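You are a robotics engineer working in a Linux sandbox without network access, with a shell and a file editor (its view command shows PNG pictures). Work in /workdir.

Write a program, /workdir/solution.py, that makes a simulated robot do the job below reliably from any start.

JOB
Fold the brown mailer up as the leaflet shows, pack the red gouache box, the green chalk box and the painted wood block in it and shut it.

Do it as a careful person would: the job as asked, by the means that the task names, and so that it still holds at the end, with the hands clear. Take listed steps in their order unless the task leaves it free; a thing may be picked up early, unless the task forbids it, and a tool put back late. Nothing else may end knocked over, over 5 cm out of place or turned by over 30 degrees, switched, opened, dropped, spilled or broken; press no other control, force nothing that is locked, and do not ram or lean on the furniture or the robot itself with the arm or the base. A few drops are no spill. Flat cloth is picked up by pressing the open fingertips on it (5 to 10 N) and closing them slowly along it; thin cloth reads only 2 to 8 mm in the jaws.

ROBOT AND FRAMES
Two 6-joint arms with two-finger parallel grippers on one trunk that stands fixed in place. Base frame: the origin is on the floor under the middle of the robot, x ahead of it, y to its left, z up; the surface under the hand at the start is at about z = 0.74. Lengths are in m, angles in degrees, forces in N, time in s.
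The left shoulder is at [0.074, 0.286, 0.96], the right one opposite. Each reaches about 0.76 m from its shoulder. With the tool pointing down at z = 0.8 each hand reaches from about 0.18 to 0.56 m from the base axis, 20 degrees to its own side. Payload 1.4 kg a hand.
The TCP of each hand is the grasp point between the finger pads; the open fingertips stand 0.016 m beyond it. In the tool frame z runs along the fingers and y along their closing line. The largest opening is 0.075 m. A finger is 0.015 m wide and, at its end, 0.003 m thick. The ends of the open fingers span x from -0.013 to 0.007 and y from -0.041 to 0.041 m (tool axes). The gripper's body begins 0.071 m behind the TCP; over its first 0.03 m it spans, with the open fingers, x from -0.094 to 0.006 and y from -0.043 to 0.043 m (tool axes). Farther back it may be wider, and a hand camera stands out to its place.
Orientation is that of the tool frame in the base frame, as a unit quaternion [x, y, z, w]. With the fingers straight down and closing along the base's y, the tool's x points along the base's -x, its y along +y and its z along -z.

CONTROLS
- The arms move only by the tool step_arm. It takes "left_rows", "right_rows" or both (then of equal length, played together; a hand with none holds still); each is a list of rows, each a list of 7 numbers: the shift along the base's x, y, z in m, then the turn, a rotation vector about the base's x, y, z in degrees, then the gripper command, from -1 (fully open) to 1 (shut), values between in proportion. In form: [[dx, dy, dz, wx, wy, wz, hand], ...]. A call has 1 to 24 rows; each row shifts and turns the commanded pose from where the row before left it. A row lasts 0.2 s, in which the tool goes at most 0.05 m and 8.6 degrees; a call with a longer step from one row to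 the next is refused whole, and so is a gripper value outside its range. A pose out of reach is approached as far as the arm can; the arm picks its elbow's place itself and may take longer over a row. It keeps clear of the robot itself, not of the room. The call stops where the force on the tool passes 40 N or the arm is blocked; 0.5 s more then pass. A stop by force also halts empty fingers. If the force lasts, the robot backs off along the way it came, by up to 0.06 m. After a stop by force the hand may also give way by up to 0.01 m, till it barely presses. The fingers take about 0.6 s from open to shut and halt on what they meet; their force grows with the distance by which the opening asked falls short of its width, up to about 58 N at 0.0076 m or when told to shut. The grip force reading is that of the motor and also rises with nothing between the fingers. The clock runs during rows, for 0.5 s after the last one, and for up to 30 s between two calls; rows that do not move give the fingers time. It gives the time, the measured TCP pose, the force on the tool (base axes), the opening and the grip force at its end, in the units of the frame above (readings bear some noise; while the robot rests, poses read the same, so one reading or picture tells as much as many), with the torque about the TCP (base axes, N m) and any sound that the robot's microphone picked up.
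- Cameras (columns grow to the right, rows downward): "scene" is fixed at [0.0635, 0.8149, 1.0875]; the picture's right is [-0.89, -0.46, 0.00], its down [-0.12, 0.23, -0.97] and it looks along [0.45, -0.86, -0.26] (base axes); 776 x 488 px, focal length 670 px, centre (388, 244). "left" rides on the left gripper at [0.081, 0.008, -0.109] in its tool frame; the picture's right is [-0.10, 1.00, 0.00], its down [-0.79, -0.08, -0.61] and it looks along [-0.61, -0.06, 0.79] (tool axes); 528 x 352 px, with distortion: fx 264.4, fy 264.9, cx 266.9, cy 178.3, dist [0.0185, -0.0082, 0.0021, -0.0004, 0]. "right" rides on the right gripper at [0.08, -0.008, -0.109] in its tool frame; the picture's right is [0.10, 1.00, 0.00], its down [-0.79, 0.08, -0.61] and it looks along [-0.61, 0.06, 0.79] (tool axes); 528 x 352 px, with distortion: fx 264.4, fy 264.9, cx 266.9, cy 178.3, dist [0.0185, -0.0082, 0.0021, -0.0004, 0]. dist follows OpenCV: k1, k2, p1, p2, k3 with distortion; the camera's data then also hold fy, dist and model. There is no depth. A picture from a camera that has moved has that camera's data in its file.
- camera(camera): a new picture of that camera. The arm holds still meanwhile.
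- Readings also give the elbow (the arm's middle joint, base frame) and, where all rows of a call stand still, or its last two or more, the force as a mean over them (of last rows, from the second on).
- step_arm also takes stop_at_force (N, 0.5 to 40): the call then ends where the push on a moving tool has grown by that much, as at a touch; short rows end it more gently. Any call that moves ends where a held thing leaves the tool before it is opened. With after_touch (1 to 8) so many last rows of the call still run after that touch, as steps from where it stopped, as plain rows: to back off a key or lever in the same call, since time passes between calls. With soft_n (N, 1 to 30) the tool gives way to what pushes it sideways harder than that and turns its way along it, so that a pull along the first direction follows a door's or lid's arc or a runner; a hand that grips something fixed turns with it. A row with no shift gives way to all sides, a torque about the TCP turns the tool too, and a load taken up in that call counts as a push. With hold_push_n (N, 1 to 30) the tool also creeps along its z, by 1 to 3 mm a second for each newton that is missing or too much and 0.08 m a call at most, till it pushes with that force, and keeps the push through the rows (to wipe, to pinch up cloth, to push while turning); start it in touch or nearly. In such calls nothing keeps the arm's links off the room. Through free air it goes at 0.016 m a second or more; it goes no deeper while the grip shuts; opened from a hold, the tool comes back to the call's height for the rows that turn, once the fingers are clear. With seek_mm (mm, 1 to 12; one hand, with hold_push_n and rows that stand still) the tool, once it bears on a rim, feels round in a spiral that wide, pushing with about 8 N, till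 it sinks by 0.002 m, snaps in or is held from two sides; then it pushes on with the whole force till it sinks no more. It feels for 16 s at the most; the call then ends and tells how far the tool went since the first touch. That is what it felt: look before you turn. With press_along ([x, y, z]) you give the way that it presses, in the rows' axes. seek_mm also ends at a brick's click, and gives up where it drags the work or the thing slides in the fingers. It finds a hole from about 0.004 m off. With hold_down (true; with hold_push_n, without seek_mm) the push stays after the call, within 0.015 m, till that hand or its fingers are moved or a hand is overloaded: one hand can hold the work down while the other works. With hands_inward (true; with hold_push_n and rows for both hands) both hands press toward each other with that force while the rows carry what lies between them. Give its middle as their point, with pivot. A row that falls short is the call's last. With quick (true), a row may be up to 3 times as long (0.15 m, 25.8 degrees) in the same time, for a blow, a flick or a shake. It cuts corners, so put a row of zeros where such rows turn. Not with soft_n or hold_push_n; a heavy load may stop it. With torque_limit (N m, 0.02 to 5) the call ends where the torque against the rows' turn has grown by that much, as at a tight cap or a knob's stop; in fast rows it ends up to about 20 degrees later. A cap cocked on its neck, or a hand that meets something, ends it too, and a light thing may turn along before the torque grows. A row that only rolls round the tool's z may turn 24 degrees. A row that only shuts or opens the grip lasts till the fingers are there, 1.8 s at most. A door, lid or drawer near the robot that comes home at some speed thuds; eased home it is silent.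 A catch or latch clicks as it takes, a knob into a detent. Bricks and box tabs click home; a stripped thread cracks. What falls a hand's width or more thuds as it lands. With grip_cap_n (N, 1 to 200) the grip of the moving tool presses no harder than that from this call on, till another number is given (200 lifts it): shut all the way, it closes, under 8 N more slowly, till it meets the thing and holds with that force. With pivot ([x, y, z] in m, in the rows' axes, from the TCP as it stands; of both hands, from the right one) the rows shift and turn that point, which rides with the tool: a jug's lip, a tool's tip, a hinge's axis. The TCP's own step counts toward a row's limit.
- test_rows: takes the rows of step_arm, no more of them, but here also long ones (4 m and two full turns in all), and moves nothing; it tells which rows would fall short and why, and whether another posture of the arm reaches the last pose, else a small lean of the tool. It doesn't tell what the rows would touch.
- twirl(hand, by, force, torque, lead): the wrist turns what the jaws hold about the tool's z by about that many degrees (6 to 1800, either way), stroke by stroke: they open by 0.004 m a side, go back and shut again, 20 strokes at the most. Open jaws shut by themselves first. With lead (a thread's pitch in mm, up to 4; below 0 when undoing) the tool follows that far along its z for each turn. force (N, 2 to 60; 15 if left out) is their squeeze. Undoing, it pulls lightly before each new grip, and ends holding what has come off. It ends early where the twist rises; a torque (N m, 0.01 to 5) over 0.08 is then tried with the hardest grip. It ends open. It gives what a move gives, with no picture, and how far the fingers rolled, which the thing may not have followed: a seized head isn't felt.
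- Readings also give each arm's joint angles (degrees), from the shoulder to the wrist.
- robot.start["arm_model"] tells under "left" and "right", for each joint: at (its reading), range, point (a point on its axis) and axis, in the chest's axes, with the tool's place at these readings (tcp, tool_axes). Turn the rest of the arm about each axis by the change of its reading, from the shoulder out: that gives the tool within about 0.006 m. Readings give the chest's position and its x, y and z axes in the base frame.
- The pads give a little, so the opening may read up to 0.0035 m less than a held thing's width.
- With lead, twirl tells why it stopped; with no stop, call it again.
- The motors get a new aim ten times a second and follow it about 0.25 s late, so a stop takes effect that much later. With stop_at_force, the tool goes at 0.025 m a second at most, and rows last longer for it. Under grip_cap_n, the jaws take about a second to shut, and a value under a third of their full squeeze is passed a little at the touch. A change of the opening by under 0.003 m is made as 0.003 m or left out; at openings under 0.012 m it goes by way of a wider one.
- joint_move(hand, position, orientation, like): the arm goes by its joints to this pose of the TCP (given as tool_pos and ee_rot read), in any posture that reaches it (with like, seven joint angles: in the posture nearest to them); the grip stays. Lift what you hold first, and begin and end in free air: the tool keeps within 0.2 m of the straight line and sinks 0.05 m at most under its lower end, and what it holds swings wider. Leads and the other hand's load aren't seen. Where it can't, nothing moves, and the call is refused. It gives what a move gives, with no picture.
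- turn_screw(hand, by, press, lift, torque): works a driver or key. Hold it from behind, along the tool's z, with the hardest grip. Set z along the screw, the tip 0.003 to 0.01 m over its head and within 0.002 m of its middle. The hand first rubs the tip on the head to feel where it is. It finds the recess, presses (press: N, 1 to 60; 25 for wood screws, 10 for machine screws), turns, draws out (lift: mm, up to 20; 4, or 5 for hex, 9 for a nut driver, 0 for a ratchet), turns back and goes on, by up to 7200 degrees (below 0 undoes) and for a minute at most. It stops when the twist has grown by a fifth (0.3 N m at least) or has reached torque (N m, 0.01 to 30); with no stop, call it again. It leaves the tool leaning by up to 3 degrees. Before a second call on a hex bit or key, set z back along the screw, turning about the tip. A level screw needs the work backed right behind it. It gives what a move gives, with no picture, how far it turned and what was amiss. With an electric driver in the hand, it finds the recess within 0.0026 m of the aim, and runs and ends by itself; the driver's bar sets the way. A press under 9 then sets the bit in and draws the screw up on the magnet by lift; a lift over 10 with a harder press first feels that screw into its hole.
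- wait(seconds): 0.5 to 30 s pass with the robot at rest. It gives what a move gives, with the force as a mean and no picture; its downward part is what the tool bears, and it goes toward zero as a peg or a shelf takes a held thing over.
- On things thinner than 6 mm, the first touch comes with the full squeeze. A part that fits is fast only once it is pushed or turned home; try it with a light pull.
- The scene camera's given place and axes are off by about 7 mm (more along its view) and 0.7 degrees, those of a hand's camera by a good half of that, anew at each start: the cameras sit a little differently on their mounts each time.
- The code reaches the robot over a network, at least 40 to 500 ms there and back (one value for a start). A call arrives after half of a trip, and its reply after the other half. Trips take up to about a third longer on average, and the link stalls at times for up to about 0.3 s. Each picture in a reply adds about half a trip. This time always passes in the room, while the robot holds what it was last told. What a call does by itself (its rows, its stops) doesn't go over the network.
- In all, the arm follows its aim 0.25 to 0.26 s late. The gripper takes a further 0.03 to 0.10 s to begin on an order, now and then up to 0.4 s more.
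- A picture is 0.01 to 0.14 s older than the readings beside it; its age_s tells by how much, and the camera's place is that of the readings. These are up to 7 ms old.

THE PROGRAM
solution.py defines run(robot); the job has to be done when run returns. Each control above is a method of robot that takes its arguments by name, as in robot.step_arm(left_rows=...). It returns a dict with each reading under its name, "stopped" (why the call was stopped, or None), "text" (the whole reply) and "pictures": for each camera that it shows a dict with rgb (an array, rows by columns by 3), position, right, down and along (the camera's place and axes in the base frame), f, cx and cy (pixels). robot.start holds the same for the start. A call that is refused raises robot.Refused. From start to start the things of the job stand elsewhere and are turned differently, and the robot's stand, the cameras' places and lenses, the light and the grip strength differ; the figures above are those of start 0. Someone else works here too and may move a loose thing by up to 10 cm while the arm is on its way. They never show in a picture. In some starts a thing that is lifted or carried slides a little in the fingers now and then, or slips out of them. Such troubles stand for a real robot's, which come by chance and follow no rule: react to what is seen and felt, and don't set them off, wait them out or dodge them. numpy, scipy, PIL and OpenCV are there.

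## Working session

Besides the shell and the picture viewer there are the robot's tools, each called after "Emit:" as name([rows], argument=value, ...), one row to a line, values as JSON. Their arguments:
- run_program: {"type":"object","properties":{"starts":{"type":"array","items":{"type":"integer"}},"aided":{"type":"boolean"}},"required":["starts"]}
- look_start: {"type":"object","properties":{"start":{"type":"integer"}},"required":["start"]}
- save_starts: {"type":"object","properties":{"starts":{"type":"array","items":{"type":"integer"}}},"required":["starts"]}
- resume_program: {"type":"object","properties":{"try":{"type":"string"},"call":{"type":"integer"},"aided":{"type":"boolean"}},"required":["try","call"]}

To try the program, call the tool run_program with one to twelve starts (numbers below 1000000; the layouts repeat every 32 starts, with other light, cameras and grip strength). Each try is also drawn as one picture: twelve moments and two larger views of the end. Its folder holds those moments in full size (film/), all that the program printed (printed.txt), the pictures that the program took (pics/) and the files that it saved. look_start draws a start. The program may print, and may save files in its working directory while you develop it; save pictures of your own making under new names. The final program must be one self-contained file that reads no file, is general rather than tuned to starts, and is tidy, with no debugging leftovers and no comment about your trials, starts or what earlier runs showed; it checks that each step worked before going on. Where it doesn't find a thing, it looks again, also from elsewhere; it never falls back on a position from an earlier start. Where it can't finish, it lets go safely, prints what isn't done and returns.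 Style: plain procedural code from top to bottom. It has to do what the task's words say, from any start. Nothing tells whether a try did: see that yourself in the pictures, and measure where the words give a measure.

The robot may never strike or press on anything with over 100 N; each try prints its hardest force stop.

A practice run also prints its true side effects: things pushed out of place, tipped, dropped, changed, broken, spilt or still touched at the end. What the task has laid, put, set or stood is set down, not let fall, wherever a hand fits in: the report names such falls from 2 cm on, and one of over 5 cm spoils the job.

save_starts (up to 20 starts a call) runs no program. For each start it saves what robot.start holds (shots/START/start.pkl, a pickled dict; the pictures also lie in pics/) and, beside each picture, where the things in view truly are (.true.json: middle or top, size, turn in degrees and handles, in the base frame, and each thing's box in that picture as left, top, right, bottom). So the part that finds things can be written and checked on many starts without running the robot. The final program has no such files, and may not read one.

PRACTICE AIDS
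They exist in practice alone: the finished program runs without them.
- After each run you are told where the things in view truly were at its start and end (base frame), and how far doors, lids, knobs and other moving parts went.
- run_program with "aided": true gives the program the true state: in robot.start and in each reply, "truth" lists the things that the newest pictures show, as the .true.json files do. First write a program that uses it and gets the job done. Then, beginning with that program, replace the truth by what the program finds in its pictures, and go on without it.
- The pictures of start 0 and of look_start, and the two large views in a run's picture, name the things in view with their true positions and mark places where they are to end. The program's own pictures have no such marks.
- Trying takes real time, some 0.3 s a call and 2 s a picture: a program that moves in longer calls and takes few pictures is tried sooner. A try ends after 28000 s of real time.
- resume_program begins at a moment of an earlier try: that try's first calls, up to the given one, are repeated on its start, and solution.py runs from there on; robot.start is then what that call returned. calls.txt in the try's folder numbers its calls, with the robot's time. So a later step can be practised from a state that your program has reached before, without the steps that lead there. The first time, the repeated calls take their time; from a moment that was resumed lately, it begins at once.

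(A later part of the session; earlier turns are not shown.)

```bash
cd /workdir && cat vision.py
```

```text
import cv2
from scipy.ndimage import map_coordinates
from scipy.optimize import least_squares
from motion import *

CARD = 3.0
BACKLASH = np.array([0.15, 0.07, 0, 0.1, 0.1, 0.15])
FINGER = np.array([(6.5, 6.5, -9), (6.5, 3.0, 16), (6.5, 0.5, 16), (-5, 0.5, 16), (-19, 1.1, 4)])
# length, width, height, and the share of the top that shows the item's main colour
ITEMS = {'red gouache box': (78, 46, 17, 0.72), 'green chalk box': (72, 42, 16, 0.5), 'painted wood block': (66, 50, 16, 0.9)}
MAP_CORNER, MAP_CELL, MAP_SIZE = np.array([0.0, -700]), 3.0, (300, 500)


def mirrored(half):
    return half + [(-u, v) for u, v in half[::-1]]


def mailer_panels():
    """name: parent, a point of the crease, its axis, outline. In the flat blank u runs along the front wall and v towards the lid."""
    panels = {'base': (None, (0, 0), (1, 0), mirrored([(90.7, -56.5), (90.7, 56.5)])),
              'front': ('base', (0, -56.5), (-1, 0), mirrored([(88.5, -125.2), (88.5, -56.5)])),
              'back': ('base', (0, 56.5), (1, 0), mirrored([(88.5, 56.5), (88.5, 125.7)])),
              'lid': ('back', (0, 125.7), (1, 0), mirrored([(81, 125.7), (81, 235.3)])),
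              'tuck': ('lid', (0, 235.3), (1, 0), mirrored([(77, 235.3), (77, 277), (74.5, 288), (66, 296), (55, 299)]))}
    ear = [(87.4, 60), (141, 61), (141, 107), (118, 121), (87.4, 123)]
    for side in (1, -1):
        for name, parent, crease, outline in [
                ('front ear', 'front', 87.4, [(u, -v) for u, v in ear]), ('back ear', 'back', 87.4, ear),
                ('outer', 'base', 90.7, [(90.7, -57.7), (159.8, -57.7), (159.8, 57.7), (90.7, 57.7)]),
                ('top', ('outer', side), 159.8, [(159.8, -57.7), (166.7, -53.5), (166.7, 53.5), (159.8, 57.7)]),
                ('inner', ('top', side), 166.7, [(166.7, -53.5), (235, -50.6), (235, -40), (237.5, -38), (237.5, -20), (235, -18),
                                                 (235, 18), (237.5, 20), (237.5, 38), (235, 40), (235, 50.6), (166.7, 53.5)]),
                ('wing', 'lid', 79.7, [(79.7, 128), (99.5, 132.7), (109, 138.3), (118.3, 146.2), (130.4, 159.3), (142, 175.5), (142, 208), (79.7, 230)])]:
            panels[name, side] = (parent, (side * crease, 0), (0, -side), [(side * u, v) for u, v in outline])
    return panels


def along_edges(corners, spacing, shortest=0):
    points, directions = [], []
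    for a, b in zip(corners, corners[1:]):
        length = np.linalg.norm(b - a)
        if length > shortest:
            count = max(1, int(length / spacing))
            points += [a + (b - a) * (i + 0.5) / count for i in range(count)]
            directions += [(b - a) / length] * count
    return np.array(points), np.array(directions)


def panel_edges():
    """For points along all panel edges: the panel's number, the point, the edge's direction and the way out of the panel."""
    parts = []
    for i, corners in enumerate(CORNERS):
        points, directions = along_edges(np.vstack([corners, corners[:1]]), 5, shortest=10)
        outward = np.cross(directions, [0, 0, 1])
        outward *= np.sign(((points - corners.mean(0)) * outward).sum())
        parts.append((np.full(len(points), i), points, directions, outward))
    return [np.concatenate(part) for part in zip(*parts)]


PANELS = mailer_panels()
CORNERS = [np.c_[outline, np.zeros(len(outline))] for *_, outline in PANELS.values()]
EDGES = panel_edges()


def panel_frames(pose, folds):
    """Rotations and shifts that take each panel from the flat blank to its place in the room."""
    frames = {None: (rot_z(pose[2]), np.array([pose[0], pose[1], TABLE + CARD / 2]))}
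    for name, (parent, point, axis, _) in PANELS.items():
        rot, shift = frames[parent]
        folded = rot @ turn_matrix(np.multiply([*axis, 0], folds[name])) if folds.get(name) else rot
        frames[name] = folded, shift + (rot - folded) @ [*point, 0]
    return [np.array(part[1:]) for part in zip(*frames.values())]


def placed(frames, panel, points):
    return np.einsum('nij,nj->ni', frames[0][panel], points) + frames[1][panel]


def given_camera(shot):
    return 1000 * np.array(shot['position']), turn_matrix(turn_vector(np.array([shot['right'], shot['down'], shot['along']]).T))


def start_arm(hand):
    pos, rot = read_pose(hand)
    eye, axes = given_camera(state['reply']['pictures'][HANDS[hand]])
    mount = rot.T @ (eye - pos), rot.T @ axes
    state[hand] = dict(offsets=np.zeros(6), shift=np.zeros(3), mount=mount, given_mount=mount)
    start_from_readings(hand)


def picture_from(hand, shot):
    arm = state[hand]
    eye, axes = given_camera(shot)
    rot = axes @ arm['given_mount'][1].T
    joints = inverse(hand, eye - rot @ arm['given_mount'][0], rot)[0] - BACKLASH * arm['heading']
    rgb = cv2.GaussianBlur(shot['rgb'].astype(np.float32), (0, 0), 0.7)
    warmth = (rgb[..., 0] - rgb[..., 1]) / (rgb.sum(2) + 20)
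    blueness = (rgb[..., 2] - rgb[..., 1]) / (rgb.sum(2) + 20)
    if 'table_colour' not in arm:
        lit = rgb.mean(2) > 70
        green = lit & (warmth + blueness < np.percentile((warmth + blueness)[lit], 8) + 0.04)
        arm['table_colour'] = np.median(warmth[green]), np.median(blueness[green])
    return dict(hand=hand, joints=joints, gap=read_gap(hand), rgb=rgb,
                warmth=(warmth - arm['table_colour'][0]) / 0.105, blueness=(blueness - arm['table_colour'][1]) / 0.105,
                lens=(shot['f'], shot.get('fy', shot['f']), shot['cx'], shot['cy'], *shot.get('dist', [0] * 5)))


def take_picture(hand):
    return picture_from(hand, state['robot'].camera(camera=HANDS[hand])['pictures'][HANDS[hand]])


def mounted(mount, change):
    return mount[0] + change[3:6], turn_matrix(change[:3]) @ mount[1]


def camera_of(picture, arm=None):
    arm = arm or state[picture['hand']]
    pos, rot = forward(picture['hand'], picture['joints'] + arm['offsets'])
    return pos + arm['shift'] + rot @ arm['mount'][0], rot @ arm['mount'][1], picture['lens']


def project(camera, points):
    pos, axes, (fx, fy, cx, cy, k1, k2, p1, p2, _) = camera
    local = (points - pos) @ axes
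    depth = np.maximum(local[..., 2], 1)
    x, y = local[..., 0] / depth, local[..., 1] / depth
    r = np.minimum(x * x + y * y, 2.5)
    bend = 1 + k1 * r + k2 * r * r
    x, y = x * bend + 2 * p1 * x * y + p2 * (r + 2 * x * x), y * bend + p1 * (r + 2 * y * y) + 2 * p2 * x * y
    return np.stack([fx * x + cx, fy * y + cy], -1)


def sample(image, pixels):
    return map_coordinates(image, [pixels[..., 1], pixels[..., 0]], order=1, cval=np.nan)


def across(camera, points, directions, outward):
    """Pixels of points on edges, and there the picture's unit normals to the edges."""
    pixels = project(camera, points)
    normals = (project(camera, points + directions) - pixels)[:, ::-1] * [1, -1]
    normals /= np.linalg.norm(normals, axis=1, keepdims=True) + 1e-9
    return pixels, normals * np.sign(((project(camera, points + outward) - pixels) * normals).sum(1, keepdims=True))


def profiles(image, pixels, normals, reach):
    return sample(image, pixels[:, None] + np.arange(-reach - 3, reach + 3.1, 0.5)[:, None] * normals[:, None])


def steepest(values, allowed, reach):
    """Place and height of the steepest allowed rise in each profile."""
    rise = np.nan_to_num(values[:, 8:-4] - values[:, 4:-8])
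    best = (rise * allowed).argmax(1).clip(1, rise.shape[1] - 2)
    rows = np.arange(len(best))
    a, b, c = rise[rows, best - 1], rise[rows, best], rise[rows, best + 1]
    return (best + np.clip((c - a) / (2 * (2 * b - a - c) + 1e-9), -1, 1)) / 2 - reach, b * allowed[rows, best]


def misses(camera, points, pixels, normals):
    return ((project(camera, points) - pixels) * normals).sum(1)


def find_finger_edges(picture, mount, reach):
    parts = []
    for side in (1, -1):
        points, directions = along_edges((FINGER + [0, picture['gap'] / 2, 0]) * [1, side, 1], 2.5)
        parts.append((points, directions, (points - [0, side * (picture['gap'] / 2 + 3), -15]) / 20))
    points, directions, outward = [np.vstack(part) for part in zip(*parts)]
    pixels, normals = across((*mount, picture['lens']), points, directions, outward)
    values = profiles(picture['rgb'].mean(2), pixels, normals, reach)
    shift, height = steepest(values, (values[:, :-12] < 85) & (values[:, 12:] > 1.6 * values[:, :-12]), reach)
    return points[height > 15], (pixels + shift[:, None] * normals)[height > 15], normals[height > 15]


def silhouette(camera, frames, shape):
    mask = np.zeros(shape, np.uint8)
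    for corners, rot, shift in zip(CORNERS, *frames):
        slab = np.vstack([corners + [0, 0, CARD / 2], corners - [0, 0, CARD / 2]]) @ rot.T + shift
        cv2.fillConvexPoly(mask, cv2.convexHull(np.int32(8 * project(camera, slab).clip(-3000, 3000))), 1, shift=3)
    return mask


def find_outline(picture, camera, frames, reach):
    """Where the mailer's outline really stands out against the table: panel, point on it, pixel, normal."""
    panel, points, directions, outward = EDGES
    turned = (frames[0], 0 * frames[1])
    directions, outward = placed(turned, panel, directions), placed(turned, panel, outward)
    middle = placed(frames, panel, points)
    pixels, normals = across(camera, middle, directions, outward)
    face = np.sign(((project(camera, middle + frames[0][panel, :, 2]) - pixels) * normals).sum(1))
    points = points + np.outer(face, [0, 0, CARD / 2])
    pixels = project(camera, placed(frames, panel, points))
    covered = silhouette(camera, frames, picture['warmth'].shape).astype(np.float32)
    clear = sample(covered, pixels + 2.5 * normals) + sample(covered, pixels + 5 * normals) < 0.1
    values = -profiles(picture['warmth'], pixels[clear], normals[clear], reach)
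    shift, height = steepest(values, (values[:, :-12] < -0.65) & (values[:, 12:] > -0.35), reach)
    found = np.flatnonzero(clear)[height > 0.3]
    return panel[found], points[found], pixels[found] + shift[height > 0.3, None] * normals[found], normals[found]


def map_points(up=0):
    cells = np.moveaxis(np.indices(MAP_SIZE), 0, -1) * MAP_CELL + MAP_CORNER
    return np.dstack([cells, np.full(MAP_SIZE, TABLE + up)])


def map_mask(polygons):
    mask = np.zeros(MAP_SIZE, np.uint8)
    for corners in polygons:
        cv2.fillPoly(mask, [np.int32(8 * (corners[:, :2] - MAP_CORNER)[:, ::-1] / MAP_CELL)], 1, shift=3)
    return mask


def footprint(pose, folds={}):
    return map_mask([corners @ rot.T + shift for corners, rot, shift in zip(CORNERS, *panel_frames(pose, folds))])


def search_blank(picture):
    """Best match of the flat blank in one picture: score (1 is perfect) and pose."""
    pixels = project(camera_of(picture), map_points())
    warmth, light = sample(picture['warmth'], pixels), sample(picture['rgb'].mean(2), pixels)
    seen = np.float32(1.0 * ((abs(warmth - 1) < 0.45) & (light > 55)) - ((warmth < 0.3) & (light > 55)))
    half, middle, best = 110, np.array(MAP_SIZE) // 2, (-1, None)
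    seen = np.pad(seen, half)
    for yaw in range(-180, 180, 4):
        inside = footprint([*(MAP_CORNER + middle * MAP_CELL), yaw])[middle[0] - half:middle[0] + half + 1, middle[1] - half:middle[1] + half + 1]
        inner, rim = inside - cv2.erode(inside, np.ones((17, 17))), cv2.dilate(inside, np.ones((17, 17))) - inside
        template = np.float32(inner / inner.sum() + inside / inside.sum() - 2.0 * rim / rim.sum()) / 4
        _, score, _, (j, i) = cv2.minMaxLoc(cv2.matchTemplate(seen, template, cv2.TM_CCORR))
        if score > best[0]:
            best = score, np.array([*(MAP_CORNER + MAP_CELL * np.array([i, j])), yaw])
    return best


def calibrate(views, pose):
    """Fits both arms' joint offsets and places, their cameras' mounts and the blank's pose. views: a picture and a first guess of the pose in it."""
    def arms_of(x):
        return {hand: dict(offsets=own[:6], shift=own[12:], mount=mounted(state[hand]['given_mount'], own[6:12]))
                for hand, own in zip(HANDS, np.split(x[3:], 2))}

    def residuals(x):
        frames, arms, parts = panel_frames(x[:3], {}), arms_of(x), [x[3:] / np.tile(np.repeat([3, 3.5, 0.3, 3.5, 8], 3), 2)]
        for picture, (panel, points, *found), fingers in zip(pictures, outlines, finger_edges):
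            arm = arms[picture['hand']]
            parts.append(0.3 * misses(camera_of(picture, arm), placed(frames, panel, points), *found))
            parts.append(0.5 * misses((*arm['mount'], picture['lens']), *fingers))
        for picture in pictures[-2:]:
            arm = arms[picture['hand']]
            parts.append((forward(picture['hand'], picture['joints'] + arm['offsets'])[0] + arm['shift'] - forward(picture['hand'], picture['joints'])[0]) / 8)
        return np.concatenate(parts)

    x = np.r_[pose, np.zeros(30)]
    for reach, count in [(14, 2), (9, 2), (16, None), (9, None), (5, None), (3, None)]:
        pictures, arms = [picture for picture, _ in views[:count]], arms_of(x)
        outlines = [find_outline(picture, camera_of(picture, arms[picture['hand']]), panel_frames(guess if reach == 14 else x[:3], {}), reach)
                    for picture, guess in views[:count]]
        finger_edges = [find_finger_edges(picture, arms[picture['hand']]['mount'], reach) for picture in pictures]
        x = least_squares(residuals, x, loss='soft_l1', f_scale=max(reach / 8, 0.6), ftol=1e-4, x_scale='jac').x
    for hand, arm in arms_of(x).items():
        state[hand].update(arm)
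    frames = panel_frames(x[:3], {})
    return x, [misses(camera_of(picture), placed(frames, panel, points), *found) for picture, (panel, points, *found) in zip(pictures, outlines)]


def fit_mailer(pictures, pose, folds, loose={}, reaches=(16, 9, 5, 3), doubt=(15, 15, 5)):
    """Refines the pose and the loose creases (name: doubt in degrees). Also gives the number of outline points that agree."""
    first = np.r_[pose, [folds.get(name, 0) for name in loose]]
    cameras = [camera_of(picture) for picture in pictures]
    frames_of = lambda x: panel_frames(x[:3], {**folds, **dict(zip(loose, x[3:]))})

    def residuals(x):
        frames = frames_of(x)
        errors = [0.3 * misses(camera, placed(frames, panel, points), *found) for camera, (panel, points, *found) in zip(cameras, outlines)]
        return np.concatenate([(x - first) / np.r_[doubt, list(loose.values())], *errors])

    x = first
    for reach in reaches:
        outlines = [find_outline(picture, camera, frames_of(x), reach) for picture, camera in zip(pictures, cameras)]
        fit = least_squares(residuals, x, loss='soft_l1', f_scale=max(reach / 16, 0.4), ftol=1e-4)
        x = fit.x
    return x[:3], {**folds, **dict(zip(loose, x[3:]))}, int((abs(fit.fun[len(x):]) < 0.75).sum())


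def card_coloured(picture):
    return (abs(picture['warmth'] - 1.15) < 0.55) & (picture['blueness'] < -0.22) & (picture['rgb'].mean(2) > 30)


def bare_table(picture):
    return (abs(picture['warmth']) < 0.4) & (abs(picture['blueness']) < 0.3) & (picture['rgb'].mean(2) > 45)


def before_table(picture):
    """Pixels that have the table behind them. Elsewhere the floor and the furniture may look like card."""
    mask = np.zeros(picture['warmth'].shape, np.uint8)
    pos, axes, _ = camera = camera_of(picture)
    points = map_points()[state['table']]
    points = points[(points - pos) @ axes[:, 2] > 60]
    columns, rows = np.int32(project(camera, points).round()).T
    inside = (columns >= 0) & (columns < mask.shape[1]) & (rows >= 0) & (rows < mask.shape[0])
    mask[rows[inside], columns[inside]] = 1
    return cv2.morphologyEx(mask, cv2.MORPH_CLOSE, np.ones((9, 9))) > 0


def card_or_table(picture):
    return np.float32(card_coloured(picture) & before_table(picture)) - bare_table(picture)


def search_mailer(pictures, pose, folds, loose):
    """Coarse match of the mailer's silhouette, by its pose and the loose creases, starting from what is expected."""
    views = [(camera_of(picture), card_or_table(picture)) for picture in pictures]
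    expected = x = np.r_[[folds.get(name, 0) for name in loose], pose]

    def match(x):
        frames = panel_frames(x[-3:], {**folds, **dict(zip(loose, x))})
        return sum(seen[silhouette(camera, frames, seen.shape) > 0].sum() for camera, seen in views) - 3 * abs(x - expected).sum()

    for step in (24, 12, 12, 6, 3):
        for i, way in enumerate(np.diag([1] * len(loose) + [1, 1, 0.3])):
            trials = x + np.outer(step * np.arange(-4, 5), way)
            x = max((trial for trial in trials if i >= len(loose) or -15 < trial[i] < 125), key=match, default=x)
    return x[-3:], {**folds, **dict(zip(loose, x))}


def nearest_panels(camera, frames, rays):
    """For every second pixel, the number (from 1) of the panel that is seen there."""
    nearness, panels = np.zeros(rays.shape[:2], np.float32), np.zeros(rays.shape[:2], np.uint8)
    for number, (corners, rot, shift) in enumerate(zip(CORNERS, *frames), 1):
        outline = np.int32(4 * project(camera, corners @ rot.T + shift).clip(-3000, 3000))
        inside = cv2.fillPoly(np.zeros_like(panels), [outline], 1, shift=3) > 0
        near = rays @ rot[:, 2] / ((shift - camera[0]) @ rot[:, 2])
        inside &= near > nearness
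        nearness[inside], panels[inside] = near[inside], number
    return panels


def search_crease(pictures, pose, folds, name):
    """The angle of one crease at which the silhouette matches and each panel is evenly lit. This also tells card in front of card."""
    angles = np.arange(-6, 121, 6)
    scores, shapes = np.zeros(len(angles)), [panel_frames(pose, {**folds, name: angle}) for angle in angles]
    for picture in pictures:
        _, axes, (fx, fy, cx, cy, *_) = camera = camera_of(picture)
        rows, columns = np.indices(picture['warmth'].shape)[:, ::2, ::2]
        rays = np.dstack([(columns - cx) / fx, (rows - cy) / fy, np.ones(rows.shape)]) @ axes.T
        card, seen, light = card_coloured(picture)[::2, ::2], card_or_table(picture)[::2, ::2], np.log(picture['rgb'].mean(2)[::2, ::2] + 10)
        for i, frames in enumerate(shapes):
            panels = nearest_panels(camera, frames, rays)
            panel, lit = panels[card & (panels > 0)], light[card & (panels > 0)]
            mean = np.bincount(panel, lit) / np.maximum(np.bincount(panel), 1)
            scores[i] += seen[panels > 0].sum() - 2 * np.minimum(abs(lit - mean[panel]), 0.6).sum()
    return float(angles[scores.argmax()])


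def table_seen(pictures):
    """Map of the places at which some picture shows the bare table."""
    seen = np.zeros(MAP_SIZE, bool)
    for picture in pictures:
        seen |= sample(np.float32(bare_table(picture)), project(camera_of(picture), map_points())) > 0.9
    return seen


def looks_like(item, picture):
    warmth, blueness, light = picture['warmth'], picture['blueness'], picture['rgb'].mean(2)
    if item == 'red gouache box':
        return (warmth > 2) & (blueness > -0.5) & (light > 25)
    if item == 'green chalk box':
        return (warmth < -0.6) & (blueness < 0.6) & (blueness > -0.8) & (light > 20)
    table = np.float32(bare_table(picture))
    table_light = cv2.GaussianBlur(light * table, (0, 0), 15) / (cv2.GaussianBlur(table, (0, 0), 15) + 0.01)
    return (blueness > 0.3) & (blueness < 1.6) & (warmth < 0.9) & (light > np.maximum(0.7 * table_light, 60))


def search_item(item, picture, near, radius, floor=0):
    """Best match of an item's top around a place, if it lies this high above the table: score (1 is usual) and pose."""
    length, width, height, coloured = ITEMS[item]
    grid = lambda half: np.moveaxis(np.indices((2 * half + 1,) * 2) - half, 0, -1) * MAP_CELL
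    cells = grid(int(radius / MAP_CELL) + 25) + near[:2]
    pixels = project(camera_of(picture), np.insert(cells, 2, TABLE + floor + height, axis=2))
    alike = np.nan_to_num(sample(np.float32(looks_like(item, picture)), pixels))
    foreign = alike + np.nan_to_num(sample(np.float32(~bare_table(picture)), pixels), nan=1) * (0 if floor else 0.5)
    best = -1, None
    for yaw in range(0, 180, 6):
        outside = (abs(grid(25) @ rot_z(yaw)[:2, :2]) - [length / 2, width / 2]).max(2)
        inside, rim = np.float32((outside < 0) * (1 + (outside > -9))), np.float32((outside > 3) & (outside < 27))
        scores = cv2.matchTemplate(alike, inside / inside.sum(), cv2.TM_CCORR) - cv2.matchTemplate(foreign, rim / rim.sum(), cv2.TM_CCORR)
        _, score, _, (j, i) = cv2.minMaxLoc(scores / coloured)
        if score > best[0]:
            best = score, np.r_[cells[i + 25, j + 25], yaw]
    return best


def fit_item(item, picture, pose, floor=0):
    """Refines an item's pose on its outline. Also gives the share of the outline that agrees."""
    length, width, height, _ = ITEMS[item]
    corners = np.array([(1, 1, 0), (-1, 1, 0), (-1, -1, 0), (1, -1, 0), (1, 1, 0)]) * [length / 2, width / 2, 0]
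    points, directions = along_edges(corners, 4)
    outward = np.cross(directions, [0, 0, 1])
    camera, colour = camera_of(picture), np.log(picture['rgb'] + 30)
    lying = lambda pose, points: points @ rot_z(pose[2]).T + [*pose[:2], TABLE + floor]
    points[:, 2] = height * (((camera[0] - lying(pose, points)) * (outward @ rot_z(pose[2]).T)).sum(1) < 0)
    for reach in (9, 5, 3):
        pixels, normals = across(camera, lying(pose, points), directions @ rot_z(pose[2]).T, outward @ rot_z(pose[2]).T)
        values = np.stack([profiles(colour[..., i], pixels, normals, reach) for i in range(3)], -1)
        values = values - values[:, -1:]
        values = -np.minimum(np.linalg.norm(values - 0.7 * values.mean(2, keepdims=True), axis=2), 0.4)
        shift, rise = steepest(values, values[:, 12:] > -0.08, reach)
        found = rise > 0.04
        target = (pixels + shift[:, None] * normals)[found], normals[found]
        fit = least_squares(lambda x: np.r_[(x - pose) / 15, misses(camera, lying(x, points[found]), *target)], pose, loss='cauchy', f_scale=reach / 4)
        pose = fit.x
    return pose, (abs(fit.fun[3:]) < 2).sum() / len(points)
```

```bash
cd /workdir && sed -n 1,430p steps.py
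```

```text
from vision import *

BOX_PLACE = np.array([386.0, 0, -90])
PACKING_PITCH = 33
TUCK_STOP = 113       # the tuck's angle at which it meets the folded wings


def place(hand, ahead, out, up):
    """Point given from the middle of the base panel: away from the robot, towards the hand's side, above the table."""
    x, y, yaw = state['box']
    return np.array([x, y, TABLE]) + rot_z(wrap(yaw, 90)) @ [ahead, hand * out, up]


def tool_axes(hand, lean, pitch=0, spin=0):
    """The body leans out to the hand's side by lean and back to the robot by pitch; spin turns the camera inwards."""
    return rot_x(-hand * lean) @ rot_y(-pitch) @ rot_z(hand * spin) @ DOWN


def key(hand, ahead, out, up, lean, pitch=0, spin=0, gap=0, finger=0, push=(0, 0, 0), contact=(0, 0, 0), tilt=0, **pace):
    """finger 1: the point is the tip of the outer finger, -1: of the inner one. push: ahead, out, up. tilt turns the tool as the lid turns in shutting."""
    rot = rot_z(wrap(state['box'][2], 90)) @ rot_y(-tilt) @ tool_axes(hand, lean, pitch, spin)
    at = place(hand, ahead, out, up) - finger * hand * max(gap, 0) / 2 * rot[:, 1]
    return dict(at=at, rot=rot, gap=gap, push=place(hand, *push) - place(hand, 0, 0, 0), contact=contact, **pace)


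def rise(hand, up=150):
    at = state[hand]['aim']['at']
    return [dict(push=np.zeros(3), at=at + [0, 0, 6]), dict(at=[at[0], at[1], max(TABLE + up, at[2] + 6)])]


def let_go(hand, gap=40, back=70):
    aim = state[hand]['aim']
    return [dict(gap=gap, push=np.zeros(3), rows=3), dict(at=aim['at'] - back * aim['rot'][:, 2])]


def aside(hand):
    return key(hand, -35, 200, 120, 20, 25)


def resting(hand):
    return dict(at=[350, 310 * hand, TABLE + 200], rot=tool_axes(hand, 10, 15))


def withdraw():
    """Lets go of whatever is held and takes both hands up and out of the way."""
    for hand in HANDS:
        state[hand]['aim']['gap'] = read_gap(hand)
        for keys in (lambda: let_go(hand, min(read_gap(hand) + 16, OPEN)), lambda: rise(hand, 255 if hand * read_tip(hand)[0][1] < 100 else 130),
                     lambda: [resting(hand)]):
            try:
                move(hand, *keys())
            except Trouble as trouble:
                print(trouble)
    regain_command()


def need(fact, what):
    if not fact:
        raise Trouble(what)


def pinching(hand, layers):
    return abs(read_gap(hand) - CARD * layers) < 2.2


def persist(what, step, *arguments, tries=4):
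    """A step looks first, does what is still missing and tells whether it found its work done."""
    for _ in range(tries + 1):
        try:
            if step(*arguments):
                return
        except Trouble as trouble:
            print('Trying again:', trouble)
            withdraw()
    raise Trouble(what)


def look_with_both(x, y, out, up, lean, pitch, spin, gap=OPEN):
    move_both({hand: [dict(at=[x, y + hand * out, TABLE + up], rot=tool_axes(hand, lean, pitch, spin), gap=gap, push=np.zeros(3))] for hand in HANDS})
    return [take_picture(hand) for hand in HANDS]


def survey():
    """Finds the blank and calibrates both arms on its outline."""
    best = {hand: (0, None, None) for hand in HANDS}
    for view in [(340, 40, 190, 200, 0, 0, -50), (380, 40, 260, 190, 0, 0, -85), (310, 40, 150, 200, 0, 0, 0)]:
        for picture in look_with_both(*view):
            score, pose = search_blank(picture)
            if score > best[picture['hand']][0]:
                best[picture['hand']] = score, picture, pose
        if min(score for score, *_ in best.values()) > 0.5:
            break
    need(min(score for score, *_ in best.values()) > 0.35, 'the flat mailer was not found')
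    views = [best[hand][1:] for hand in HANDS]
    pose = views[0][1]
    middle = pose[:2] + rot_z(pose[2])[:2, 1] * 60
    x, y = np.clip(middle[0], 370, 420), np.clip(middle[1], -30, 90)
    for ahead, *view in [(-30, 120, 130, 35, 0, 0, 40), (20, 150, 130, 10, -5, -70, 0), (-40, 110, 110, 15, 15, -25, 20),
                         (10, 110, 110, 45, -10, 20, 60), (-30, 110, 60, 40, 5, -10, 0), (30, 170, 70, 5, 20, -80, 0),
                         (20, 130, 170, 20, 10, -45, 75), (-20, 190, 60, 0, 0, -20, 30), (-10, 150, 90, 15, -5, -40, 0)]:
        views += [(picture, None) for picture in look_with_both(x + ahead, y, *view)]
    x, errors = calibrate(views, pose)
    state.update(box=x[:3], folds={}, items={}, table=table_seen([picture for picture, _ in views]))
    for hand in HANDS:
        arm = state[hand]
        arm['aim']['at'], arm['aim']['rot'] = true_tip(hand, arm['joints'])
    note('survey')


def find_items(items, views=1):
    """Looks over both sides of the table, from one place after the other, until these items are found."""
    best = {item: (0.6, None) for item in items}
    for count, view in enumerate([(300, 0, 340, 200, 0, 0, 0), (390, 0, 250, 200, 0, 0, 65), (420, 0, 400, 170, 0, 0, -70), (300, 0, 220, 170, 0, 10, -15)], 1):
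        pictures = look_with_both(*view)
        state['table'] |= table_seen(pictures)
        for item in items:
            for picture in pictures:
                score, pose = search_item(item, picture, [410, 300 * picture['hand']], 290)
                if score > best[item][0]:
                    best[item] = score, fit_item(item, picture, pose)[0]
        if count >= views and min(score for score, _ in best.values()) > 0.7:
            break
    for item, (_, pose) in best.items():
        need(pose is not None, 'the %s was not found' % item)
        state['items'][item] = pose
    state['found'] = best


def grip_axes(heading, pitch):
    return rot_z(heading) @ rot_y(-pitch) @ DOWN


def over_item(pose, heading, pitch, up, gap, back=0, **pace):
    return dict(at=[pose[0] - back * cos(heading), pose[1] - back * sin(heading), TABLE + up], rot=grip_axes(heading, pitch), gap=gap, push=np.zeros(3), **pace)


def room_at_item(hand, pose, heading, pitch):
    """The least room that the arm has in reaching down to an item: in its joints, beside the robot's platform and beside the standing box."""
    room, sizes = [], np.array([45, 45, 45, 25, 25])
    for point in over_item(pose, heading, pitch, 7, 0), over_item(pose, heading, pitch, 55, 0, 20):
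        parts = point['at'] + np.array([(89, 0, -136), (-44, 0, -182), (-90, 0, -80), (-90, 55, -70), (-90, -55, -70)]) @ point['rot'].T
        room += [inverse(hand, point['at'] - FINGER_TIP * point['rot'][:, 2], point['rot'])[1] - 8,
                 (np.hypot(np.maximum(parts[:, 0] - 150, 0), np.maximum(parts[:, 2] - 893, 0)) - sizes).min()]
        if state['folds']:
            room.append((np.linalg.norm(np.maximum(abs(parts[:, :2] - state['box'][:2]) - [62, 145], 0), axis=1) - sizes).min() + 5)
    return min(room)


def grip_for(pose):
    """Hand, heading and pitch for taking an item by its long sides, with the pitch for packing if there is room."""
    hand = 1 if pose[1] > 0 else -1
    grips = [(heading, pitch, room_at_item(hand, pose, heading, pitch)) for pitch in range(PACKING_PITCH, -30, -6) for heading in wrap(pose[2] + np.array([0, 180]))]
    heading, pitch, _ = max(grips, key=lambda grip: (min(grip[2], 0), grip[1], grip[2]))
    return hand, heading, pitch


def holding(hand, item):
    return abs(read_gap(hand) - ITEMS[item][1] + 1) < 5


def pick_up(item):
    """Looks at the item from just above until it lies where the hand expects it, then takes it a little off the table."""
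    for _ in range(7):
        pose = state['items'][item]
        hand, heading, pitch = grip_for(pose)
        move(-hand, *rise(-hand, 130), resting(-hand))
        open_table = np.clip(pose[0], 360, 520), hand * np.clip(hand * pose[1], 330, 420)
        move(hand, *rise(hand, 55), over_item(open_table, heading / 2, 15, 110, OPEN), over_item(pose, heading, pitch, 55, OPEN, 20), dict(rows=2))
        picture = take_picture(hand)
        score, seen = search_item(item, picture, pose, 130)
        if score < 0.6:
            move(hand, *rise(hand))
            find_items([item])
            continue
        state['items'][item] = seen = fit_item(item, picture, seen)[0]
        note('hover', hand); state['hovered'](item, score, picture)
        if np.hypot(*(seen - pose)[:2]) > 15 or abs(wrap(seen[2] - heading, 180)) > 8:
            continue
        heading += wrap(seen[2] - heading, 180)
        over = lambda *height_and_gap, **pace: over_item(seen, heading, pitch, *height_and_gap, **pace)
        move(hand, over(28, OPEN, rows=3), over(7, OPEN, step=4), over(7, OPEN, rows=2), over(7, 0), dict(rows=6), grip_cap_n=12)
        note('grasp', hand)
        if holding(hand, item):
            move(hand, over(35, 0, rows=3), over_item(open_table, heading / 2, pitch, 35, 0, step=25))
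            if holding(hand, item):
                return hand, heading, pitch
        move(hand, dict(gap=OPEN))
    raise Trouble('the %s could not be picked up' % item)


def distance_from(mask):
    return MAP_CELL * cv2.distanceTransform(np.uint8(mask == 0), cv2.DIST_L2, 3)


def distance_to(pose):
    return np.linalg.norm(map_points()[..., :2] - pose[:2], axis=2)


def put_aside(item, hand, heading, pitch):
    """Sets the item down on a free place beside the work, lying so that it can be taken for packing."""
    room = distance_from(state['work area'] | ~state['table'])
    for other, pose in state['items'].items():
        if other != item:
            room = np.minimum(room, distance_to(pose) - 45)
    points = map_points()[::3, ::3].reshape(-1, 3)
    merit = 6 * np.minimum(room[::3, ::3].ravel(), 65) - np.linalg.norm(points[:, :2] - [400, 370 * hand], axis=1)
    spots = (points[i] * [1, 1, 0] for i in np.argsort(-merit)[:1500])
    spot = next((spot for spot in spots if min(room_at_item(hand, spot, 0, tilt) for tilt in (pitch, PACKING_PITCH)) > 4), state['items'][item])
    move(hand, over_item(spot, 0, pitch, 35, 0, step=25))
    carried = holding(hand, item)
    move(hand, over_item(spot, 0, pitch, 16, 0, rows=2), over_item(spot, 0, pitch, 5, 0, step=3), dict(rows=2), dict(gap=OPEN), over_item(spot, 0, pitch, 120, OPEN))
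    note('parked', hand)
    state['items'][item] = spot
    if not carried:
        find_items([item])


def blank_route():
    """Poses that take the blank crosswise, with the lid before one hand and the front wall before the other."""
    pose, hand, far = state['box'], state['lid_hand'], state['far']
    change = np.r_[[np.clip(far - 245, 355, 400), 20 - 70 * hand] - pose[:2], wrap(90 - 90 * hand - pose[2])]
    poses = pose + np.outer(np.linspace(0, 1, 4 + int(max(abs(change[2]) / 3, np.hypot(*change[:2]) / 8))), change)
    corners = np.vstack(CORNERS)[:, :2]
    for later in poses[1:]:
        later[0] -= max(0, on_blank(later, corners)[:, 0].max() - max(far, on_blank(pose, corners)[:, 0].max()))
    return poses


def clear_work_area():
    find_items(ITEMS, views=2)
    x, y, _ = np.moveaxis(map_points(), -1, 0)
    state['edge'] = x[cv2.erode(np.uint8(state['table']), np.ones((7, 15))).sum(1) > 20].min() - 3 * MAP_CELL
    state['table'] |= (footprint(state['box']) > 0) | (np.min([distance_to(pose) for pose in state['items'].values()], 0) < 70)
    state['table'] = cv2.morphologyEx(np.uint8(state['table']), cv2.MORPH_CLOSE, np.ones((13, 13))) * (x > state['edge']) > 0
    state['far'] = x[~state['table'] & (x > 560) & (abs(y - 20) < 170)].min(initial=800) - 15
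    state['lid_hand'] = 1 if cos(state['box'][2]) > 0 else -1
    state['work area'] = sum(footprint(pose) for pose in blank_route()) + (distance_to(BOX_PLACE) < 245) + ((abs(x - 385) < 80) & (abs(y) < 285)) > 0
    room = distance_from(state['work area'])
    state['surveyed']()
    for item, pose in list(state['items'].items()):
        if room[distance_to(pose) < MAP_CELL].min(initial=999) < 55:
            put_aside(item, *pick_up(item))


def look_at_blank(guess):
    middle = guess[:2] + rot_z(guess[2])[:2, 1] * 60
    pictures = look_with_both(np.clip(middle[0] - 50, 310, 400), np.clip(middle[1], -30, 90), 130, 190, 5, 0, -20, 0)
    pose, _, agreeing = fit_mailer(pictures, guess, {}, reaches=(30, 20, 12, 6, 3), doubt=(40, 40, 15))
    if agreeing < 150:
        pose, _, agreeing = fit_mailer(pictures, max(map(search_blank, pictures), key=lambda match: match[0])[1], {})
    need(agreeing > 100, 'the flat mailer was lost from sight')
    state['box'] = pose
    note('seen %d' % agreeing)


def on_blank(pose, points):
    return np.asarray(points) @ rot_z(pose[2])[:2, :2].T + pose[:2]


def drag_blank(poses):
    """Two fingertips press on the blank, far apart, and take it through these poses."""
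    spots = np.array([(side * u, v) for side in (1, -1) for u, v in [(113, -90), (113, 90), (108, 185), (125, 0), (200, 0)]])
    tracks = np.array([on_blank(pose, spots) for pose in poses])
    apart = tracks[:, :, None] - tracks[:, None]
    cost = {hand: (np.maximum(max(240, state['edge'] + 20) - tracks[..., 0], 0) + np.maximum(np.hypot(tracks[..., 0] - 60, tracks[..., 1] - 300 * hand) - 510, 0)).max(0)
            for hand in HANDS}
    merit = np.minimum(apart[..., 1].min(0), 260) - 4 * (cost[1][:, None] + cost[-1])
    chosen = dict(zip(HANDS, np.unravel_index(merit.argmax(), merit.shape)))

    def touch(hand, i, up, force=0, pull=(0, 0), **pace):
        x, y = tracks[i, chosen[hand]]
        rot = tool_axes(hand, np.clip(22 - hand * y / 12, 0, 25), np.clip((x - 330) / 8, 0, 25), np.clip(x - 340, -70, 0))
        return dict(at=[x, y, TABLE + up], rot=rot, gap=0, push=[*pull, -force], **pace)

    def pulling(hand, i):
        way = tracks[i, chosen[hand]] - tracks[i - 1, chosen[hand]]
        return touch(hand, i, CARD, 8, 3.5 * way / (np.linalg.norm(way) + 0.3) + extra[hand])

    move_both({hand: [touch(hand, 0, 70), touch(hand, 0, 25), touch(hand, 0, 12, rows=2), touch(hand, 0, CARD, step=3), touch(hand, 0, CARD, 8, rows=3)] for hand in HANDS})
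    extra = {hand: np.zeros(2) for hand in HANDS}
    for part in np.array_split(np.arange(1, len(poses)), 3) + [[-1, -1]]:
        move_both({hand: [pulling(hand, i) for i in part] for hand in HANDS})
        for hand in HANDS:
            extra[hand] = np.clip(extra[hand] + 0.12 * (state[hand]['aim']['at'] - read_tip(hand)[0])[:2], -3, 3)
    note('drag', 2)
    move_both({hand: [touch(hand, -1, CARD, 3, rows=2), touch(hand, -1, 10), touch(hand, -1, 70)] for hand in HANDS})
    state['box'] = poses[-1]


def turn_blank():
    for _ in range(6):
        look_at_blank(state['box'])
        poses = blank_route()
        turn, shift = abs(poses[-1, 2] - poses[0, 2]), np.hypot(*(poses[-1] - poses[0])[:2])
        if turn < 4 and shift < 15:
            return True
        drag_blank(poses[:int(np.ceil(len(poses) / np.ceil(max(turn / 50, shift / 130))))])


def look_at_box(loose, views, farther={}):
    """Finds the mailer anew and gives the angles of the loose creases. A hand may stand farther out than the view says."""
    pictures, fits = [], []
    for ahead, out, *view in views:
        move_both({hand: [key(hand, ahead, out + farther.get(hand, 0), *view)] for hand in HANDS})
        pictures += [take_picture(hand) for hand in HANDS]
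    regain_command()
    for shift in [(0, 0, 0)] + [(80 * cos(angle), 80 * sin(angle), 0) for angle in range(0, 360, 45)]:
        pose = search_mailer(pictures, state['box'] + shift, state['folds'], [])[0] if any(shift) else state['box']
        fits.append(fit_mailer(pictures, *search_mailer(pictures, pose, state['folds'], loose), dict.fromkeys(loose, 8)))
        if fits[-1][2] > 75 * len(pictures):
            break
    pose, folds, _ = max(fits, key=lambda fit: fit[2])
    for name in loose:
        folds[name] = search_crease(pictures, pose, folds, name)
    pose, folds, agreeing = fit_mailer(pictures, pose, folds, dict.fromkeys(loose, 2), reaches=(6, 3))
    pose, folds = state['looked'](pictures, loose, pose, folds, agreeing, len(fits))
    need(agreeing > 30 * len(pictures), 'the mailer was lost from sight')
    state.update(box=pose, folds=folds)
    return [folds[name] for name in loose]


def at_front_wall(hand, up, gap, **pace):
    return key(hand, -56.5, 45 + (up - 48) / 2, up, 35, 0, -90, gap, **pace)


def grip_front_wall(hand):
    move(hand, at_front_wall(hand, 125, 44), at_front_wall(hand, 48, 44, step=15), at_front_wall(hand, 48, 10, rows=4))
    shut(hand, 25)
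    note('front', hand)
    need(pinching(hand, 1), 'the fingers missed the front wall')


def release_front_wall(hand):
    move(hand, at_front_wall(hand, 48, 40, rows=4), at_front_wall(hand, 125, 40), key(hand, -50, 200, 170, 30, 0, -85))


def way_to_place():
    change = BOX_PLACE - state['box']
    return np.r_[change[:2], wrap(change[2])]


def check_box(loose, views=((-15, 150, 175, 3, 0, -85, OPEN), (-70, 150, 170, 10, 15, -50))):
    """Looks at the standing box. If it has strayed from where both arms reach it well, takes it back there."""
    angles = look_at_box(loose, views)
    first, change = state['box'], way_to_place()
    if (np.hypot(*change[:2]) < 13 and abs(change[2]) < 5) or state['folds'].get('lid', 0) > 22:
        return angles
    hand, keys = 1 if first[1] > 0 else -1, []
    grip_front_wall(hand)
    for t in np.linspace(0, 1, 6 + int(np.linalg.norm(change) / 8))[1:]:
        state['box'] = first + t * change
        keys.append(at_front_wall(hand, 48, 0))
    move(hand, *keys, dict(rows=2))
    release_front_wall(hand)
    note('centred', hand)
    return look_at_box(loose, views)


def hold(hand, ahead, out, lean, pitch=0, spin=0, force=15, over=110):
    k = lambda up, **more: key(hand, ahead, out, up, lean, pitch, spin, **more)
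    return [k(over), k(25), k(12, rows=2), k(CARD, step=3), k(CARD, push=(0, 0, -force), rows=3)]


def trailing(hand):
    """How far the fingertips are from their aim: ahead, out, up."""
    return (read_tip(hand)[0] - state[hand]['aim']['at']) @ rot_z(wrap(state['box'][2], 90)) * [1, hand, 1]


def lift_edge(hand, ahead, hinge, length, pitch=0, top=68):
    """Presses a finger's pad against the edge of a flat flap and takes it up, so that it stays off the table."""
    edge = hinge + length
    k = lambda out, up, lean=10, **more: key(hand, ahead, out, up + 6 * sin(pitch), lean, pitch, gap=60, finger=1, **more)

    def arc(a, force=12, **pace):
        return k(hinge + length * cos(a), length * sin(a) + min(floor, 0), 10 - min(a, 26), push=(0, -force * cos(a), -force * sin(a) / 2), **pace)

    for _ in range(4):
        move(hand, k(edge + 16, 45), k(edge + 16, 20), k(edge + 16, 7, rows=2), k(edge + 16, 0, step=3), k(edge + 16, 0, push=(0, 0, -7), rows=3),
             k(edge, 0, push=(0, -6, -7), step=3), k(edge, 0, push=(0, -12, -6), rows=4))
        note('press', hand)
        floor = trailing(hand)[2]
        if trailing(hand)[1] > -16:
            move(hand, arc(1, rows=4), arc(14, rows=8), arc(28, rows=4))
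        if trailing(hand)[1] > -20:
            move(hand, *[arc(a, np.interp(a, [28, 60], [12, 8])) for a in range(32, top + 1, 4)])
        note('top', hand)
        lifted = np.linalg.norm(trailing(hand)) < 20
        move(hand, dict(push=np.zeros(3), rows=3), k(edge + 16, 50, rows=4))
        if lifted:
            return
    raise Trouble('the edge of a flap could not be lifted')


def settle(hand):
    """Leans harder by as much as the fingertips trail their aim."""
    aim = state[hand]['aim']
    move(hand, dict(push=aim['push'] + np.clip((aim['at'] - read_tip(hand)[0]) * [0.3, 0.3, 0.5], -4, 4), rows=2))


def look_at_walls():
    return look_at_box(['front', 'back'], [(-70, 190, 190, 15, 15, -50)], {state['lid_hand']: 100})


def start_front_wall():
    """Lifts the front wall's edge off the table, so that a finger can get under it later."""
    hand = state['lid_hand']
    if state['folds'].get('front') and look_at_walls()[0] > 9:
        return True
    move_both({hand: hold(hand, 10, 10, 42, force=20), -hand: [key(-hand, 25, 150, 120, 8, gap=60)]})
    lift_edge(-hand, 25, 56.5, 68.5)
    move(hand, *rise(hand, 60))
    state['folds']['front'] = 20


def on_wall(hand, angle, lean, reach=52, **more):
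    """Shut fingertips on the outside of the front or back wall as it stands at this angle."""
    return key(hand, 20, 56.5 + reach * cos(angle) + 3 * sin(angle), 1.5 + reach * sin(angle) - 3 * cos(angle), lean, **more)


def overfold_wall(hand, first, leans):
    """Folds a wall far past upright, as it springs back by about two fifths."""
    lean = lambda angle: np.interp(angle, [40, 95], leans)
    move(hand, *[on_wall(hand, a, lean(a), push=np.interp(a, [30, 140], [0, 4]) * np.array([0, -sin(a), cos(a)])) for a in np.linspace(first, 142, 13)])
    pause(5)
    note('dwelt', hand)
    move(hand, *[on_wall(hand, a, leans[1]) for a in np.linspace(142, 70, 8)[1:]])


def pull_lid_up(hand):
    """Takes the tuck and pulls the lid and the back wall up with it, so that they stay off the table."""
```

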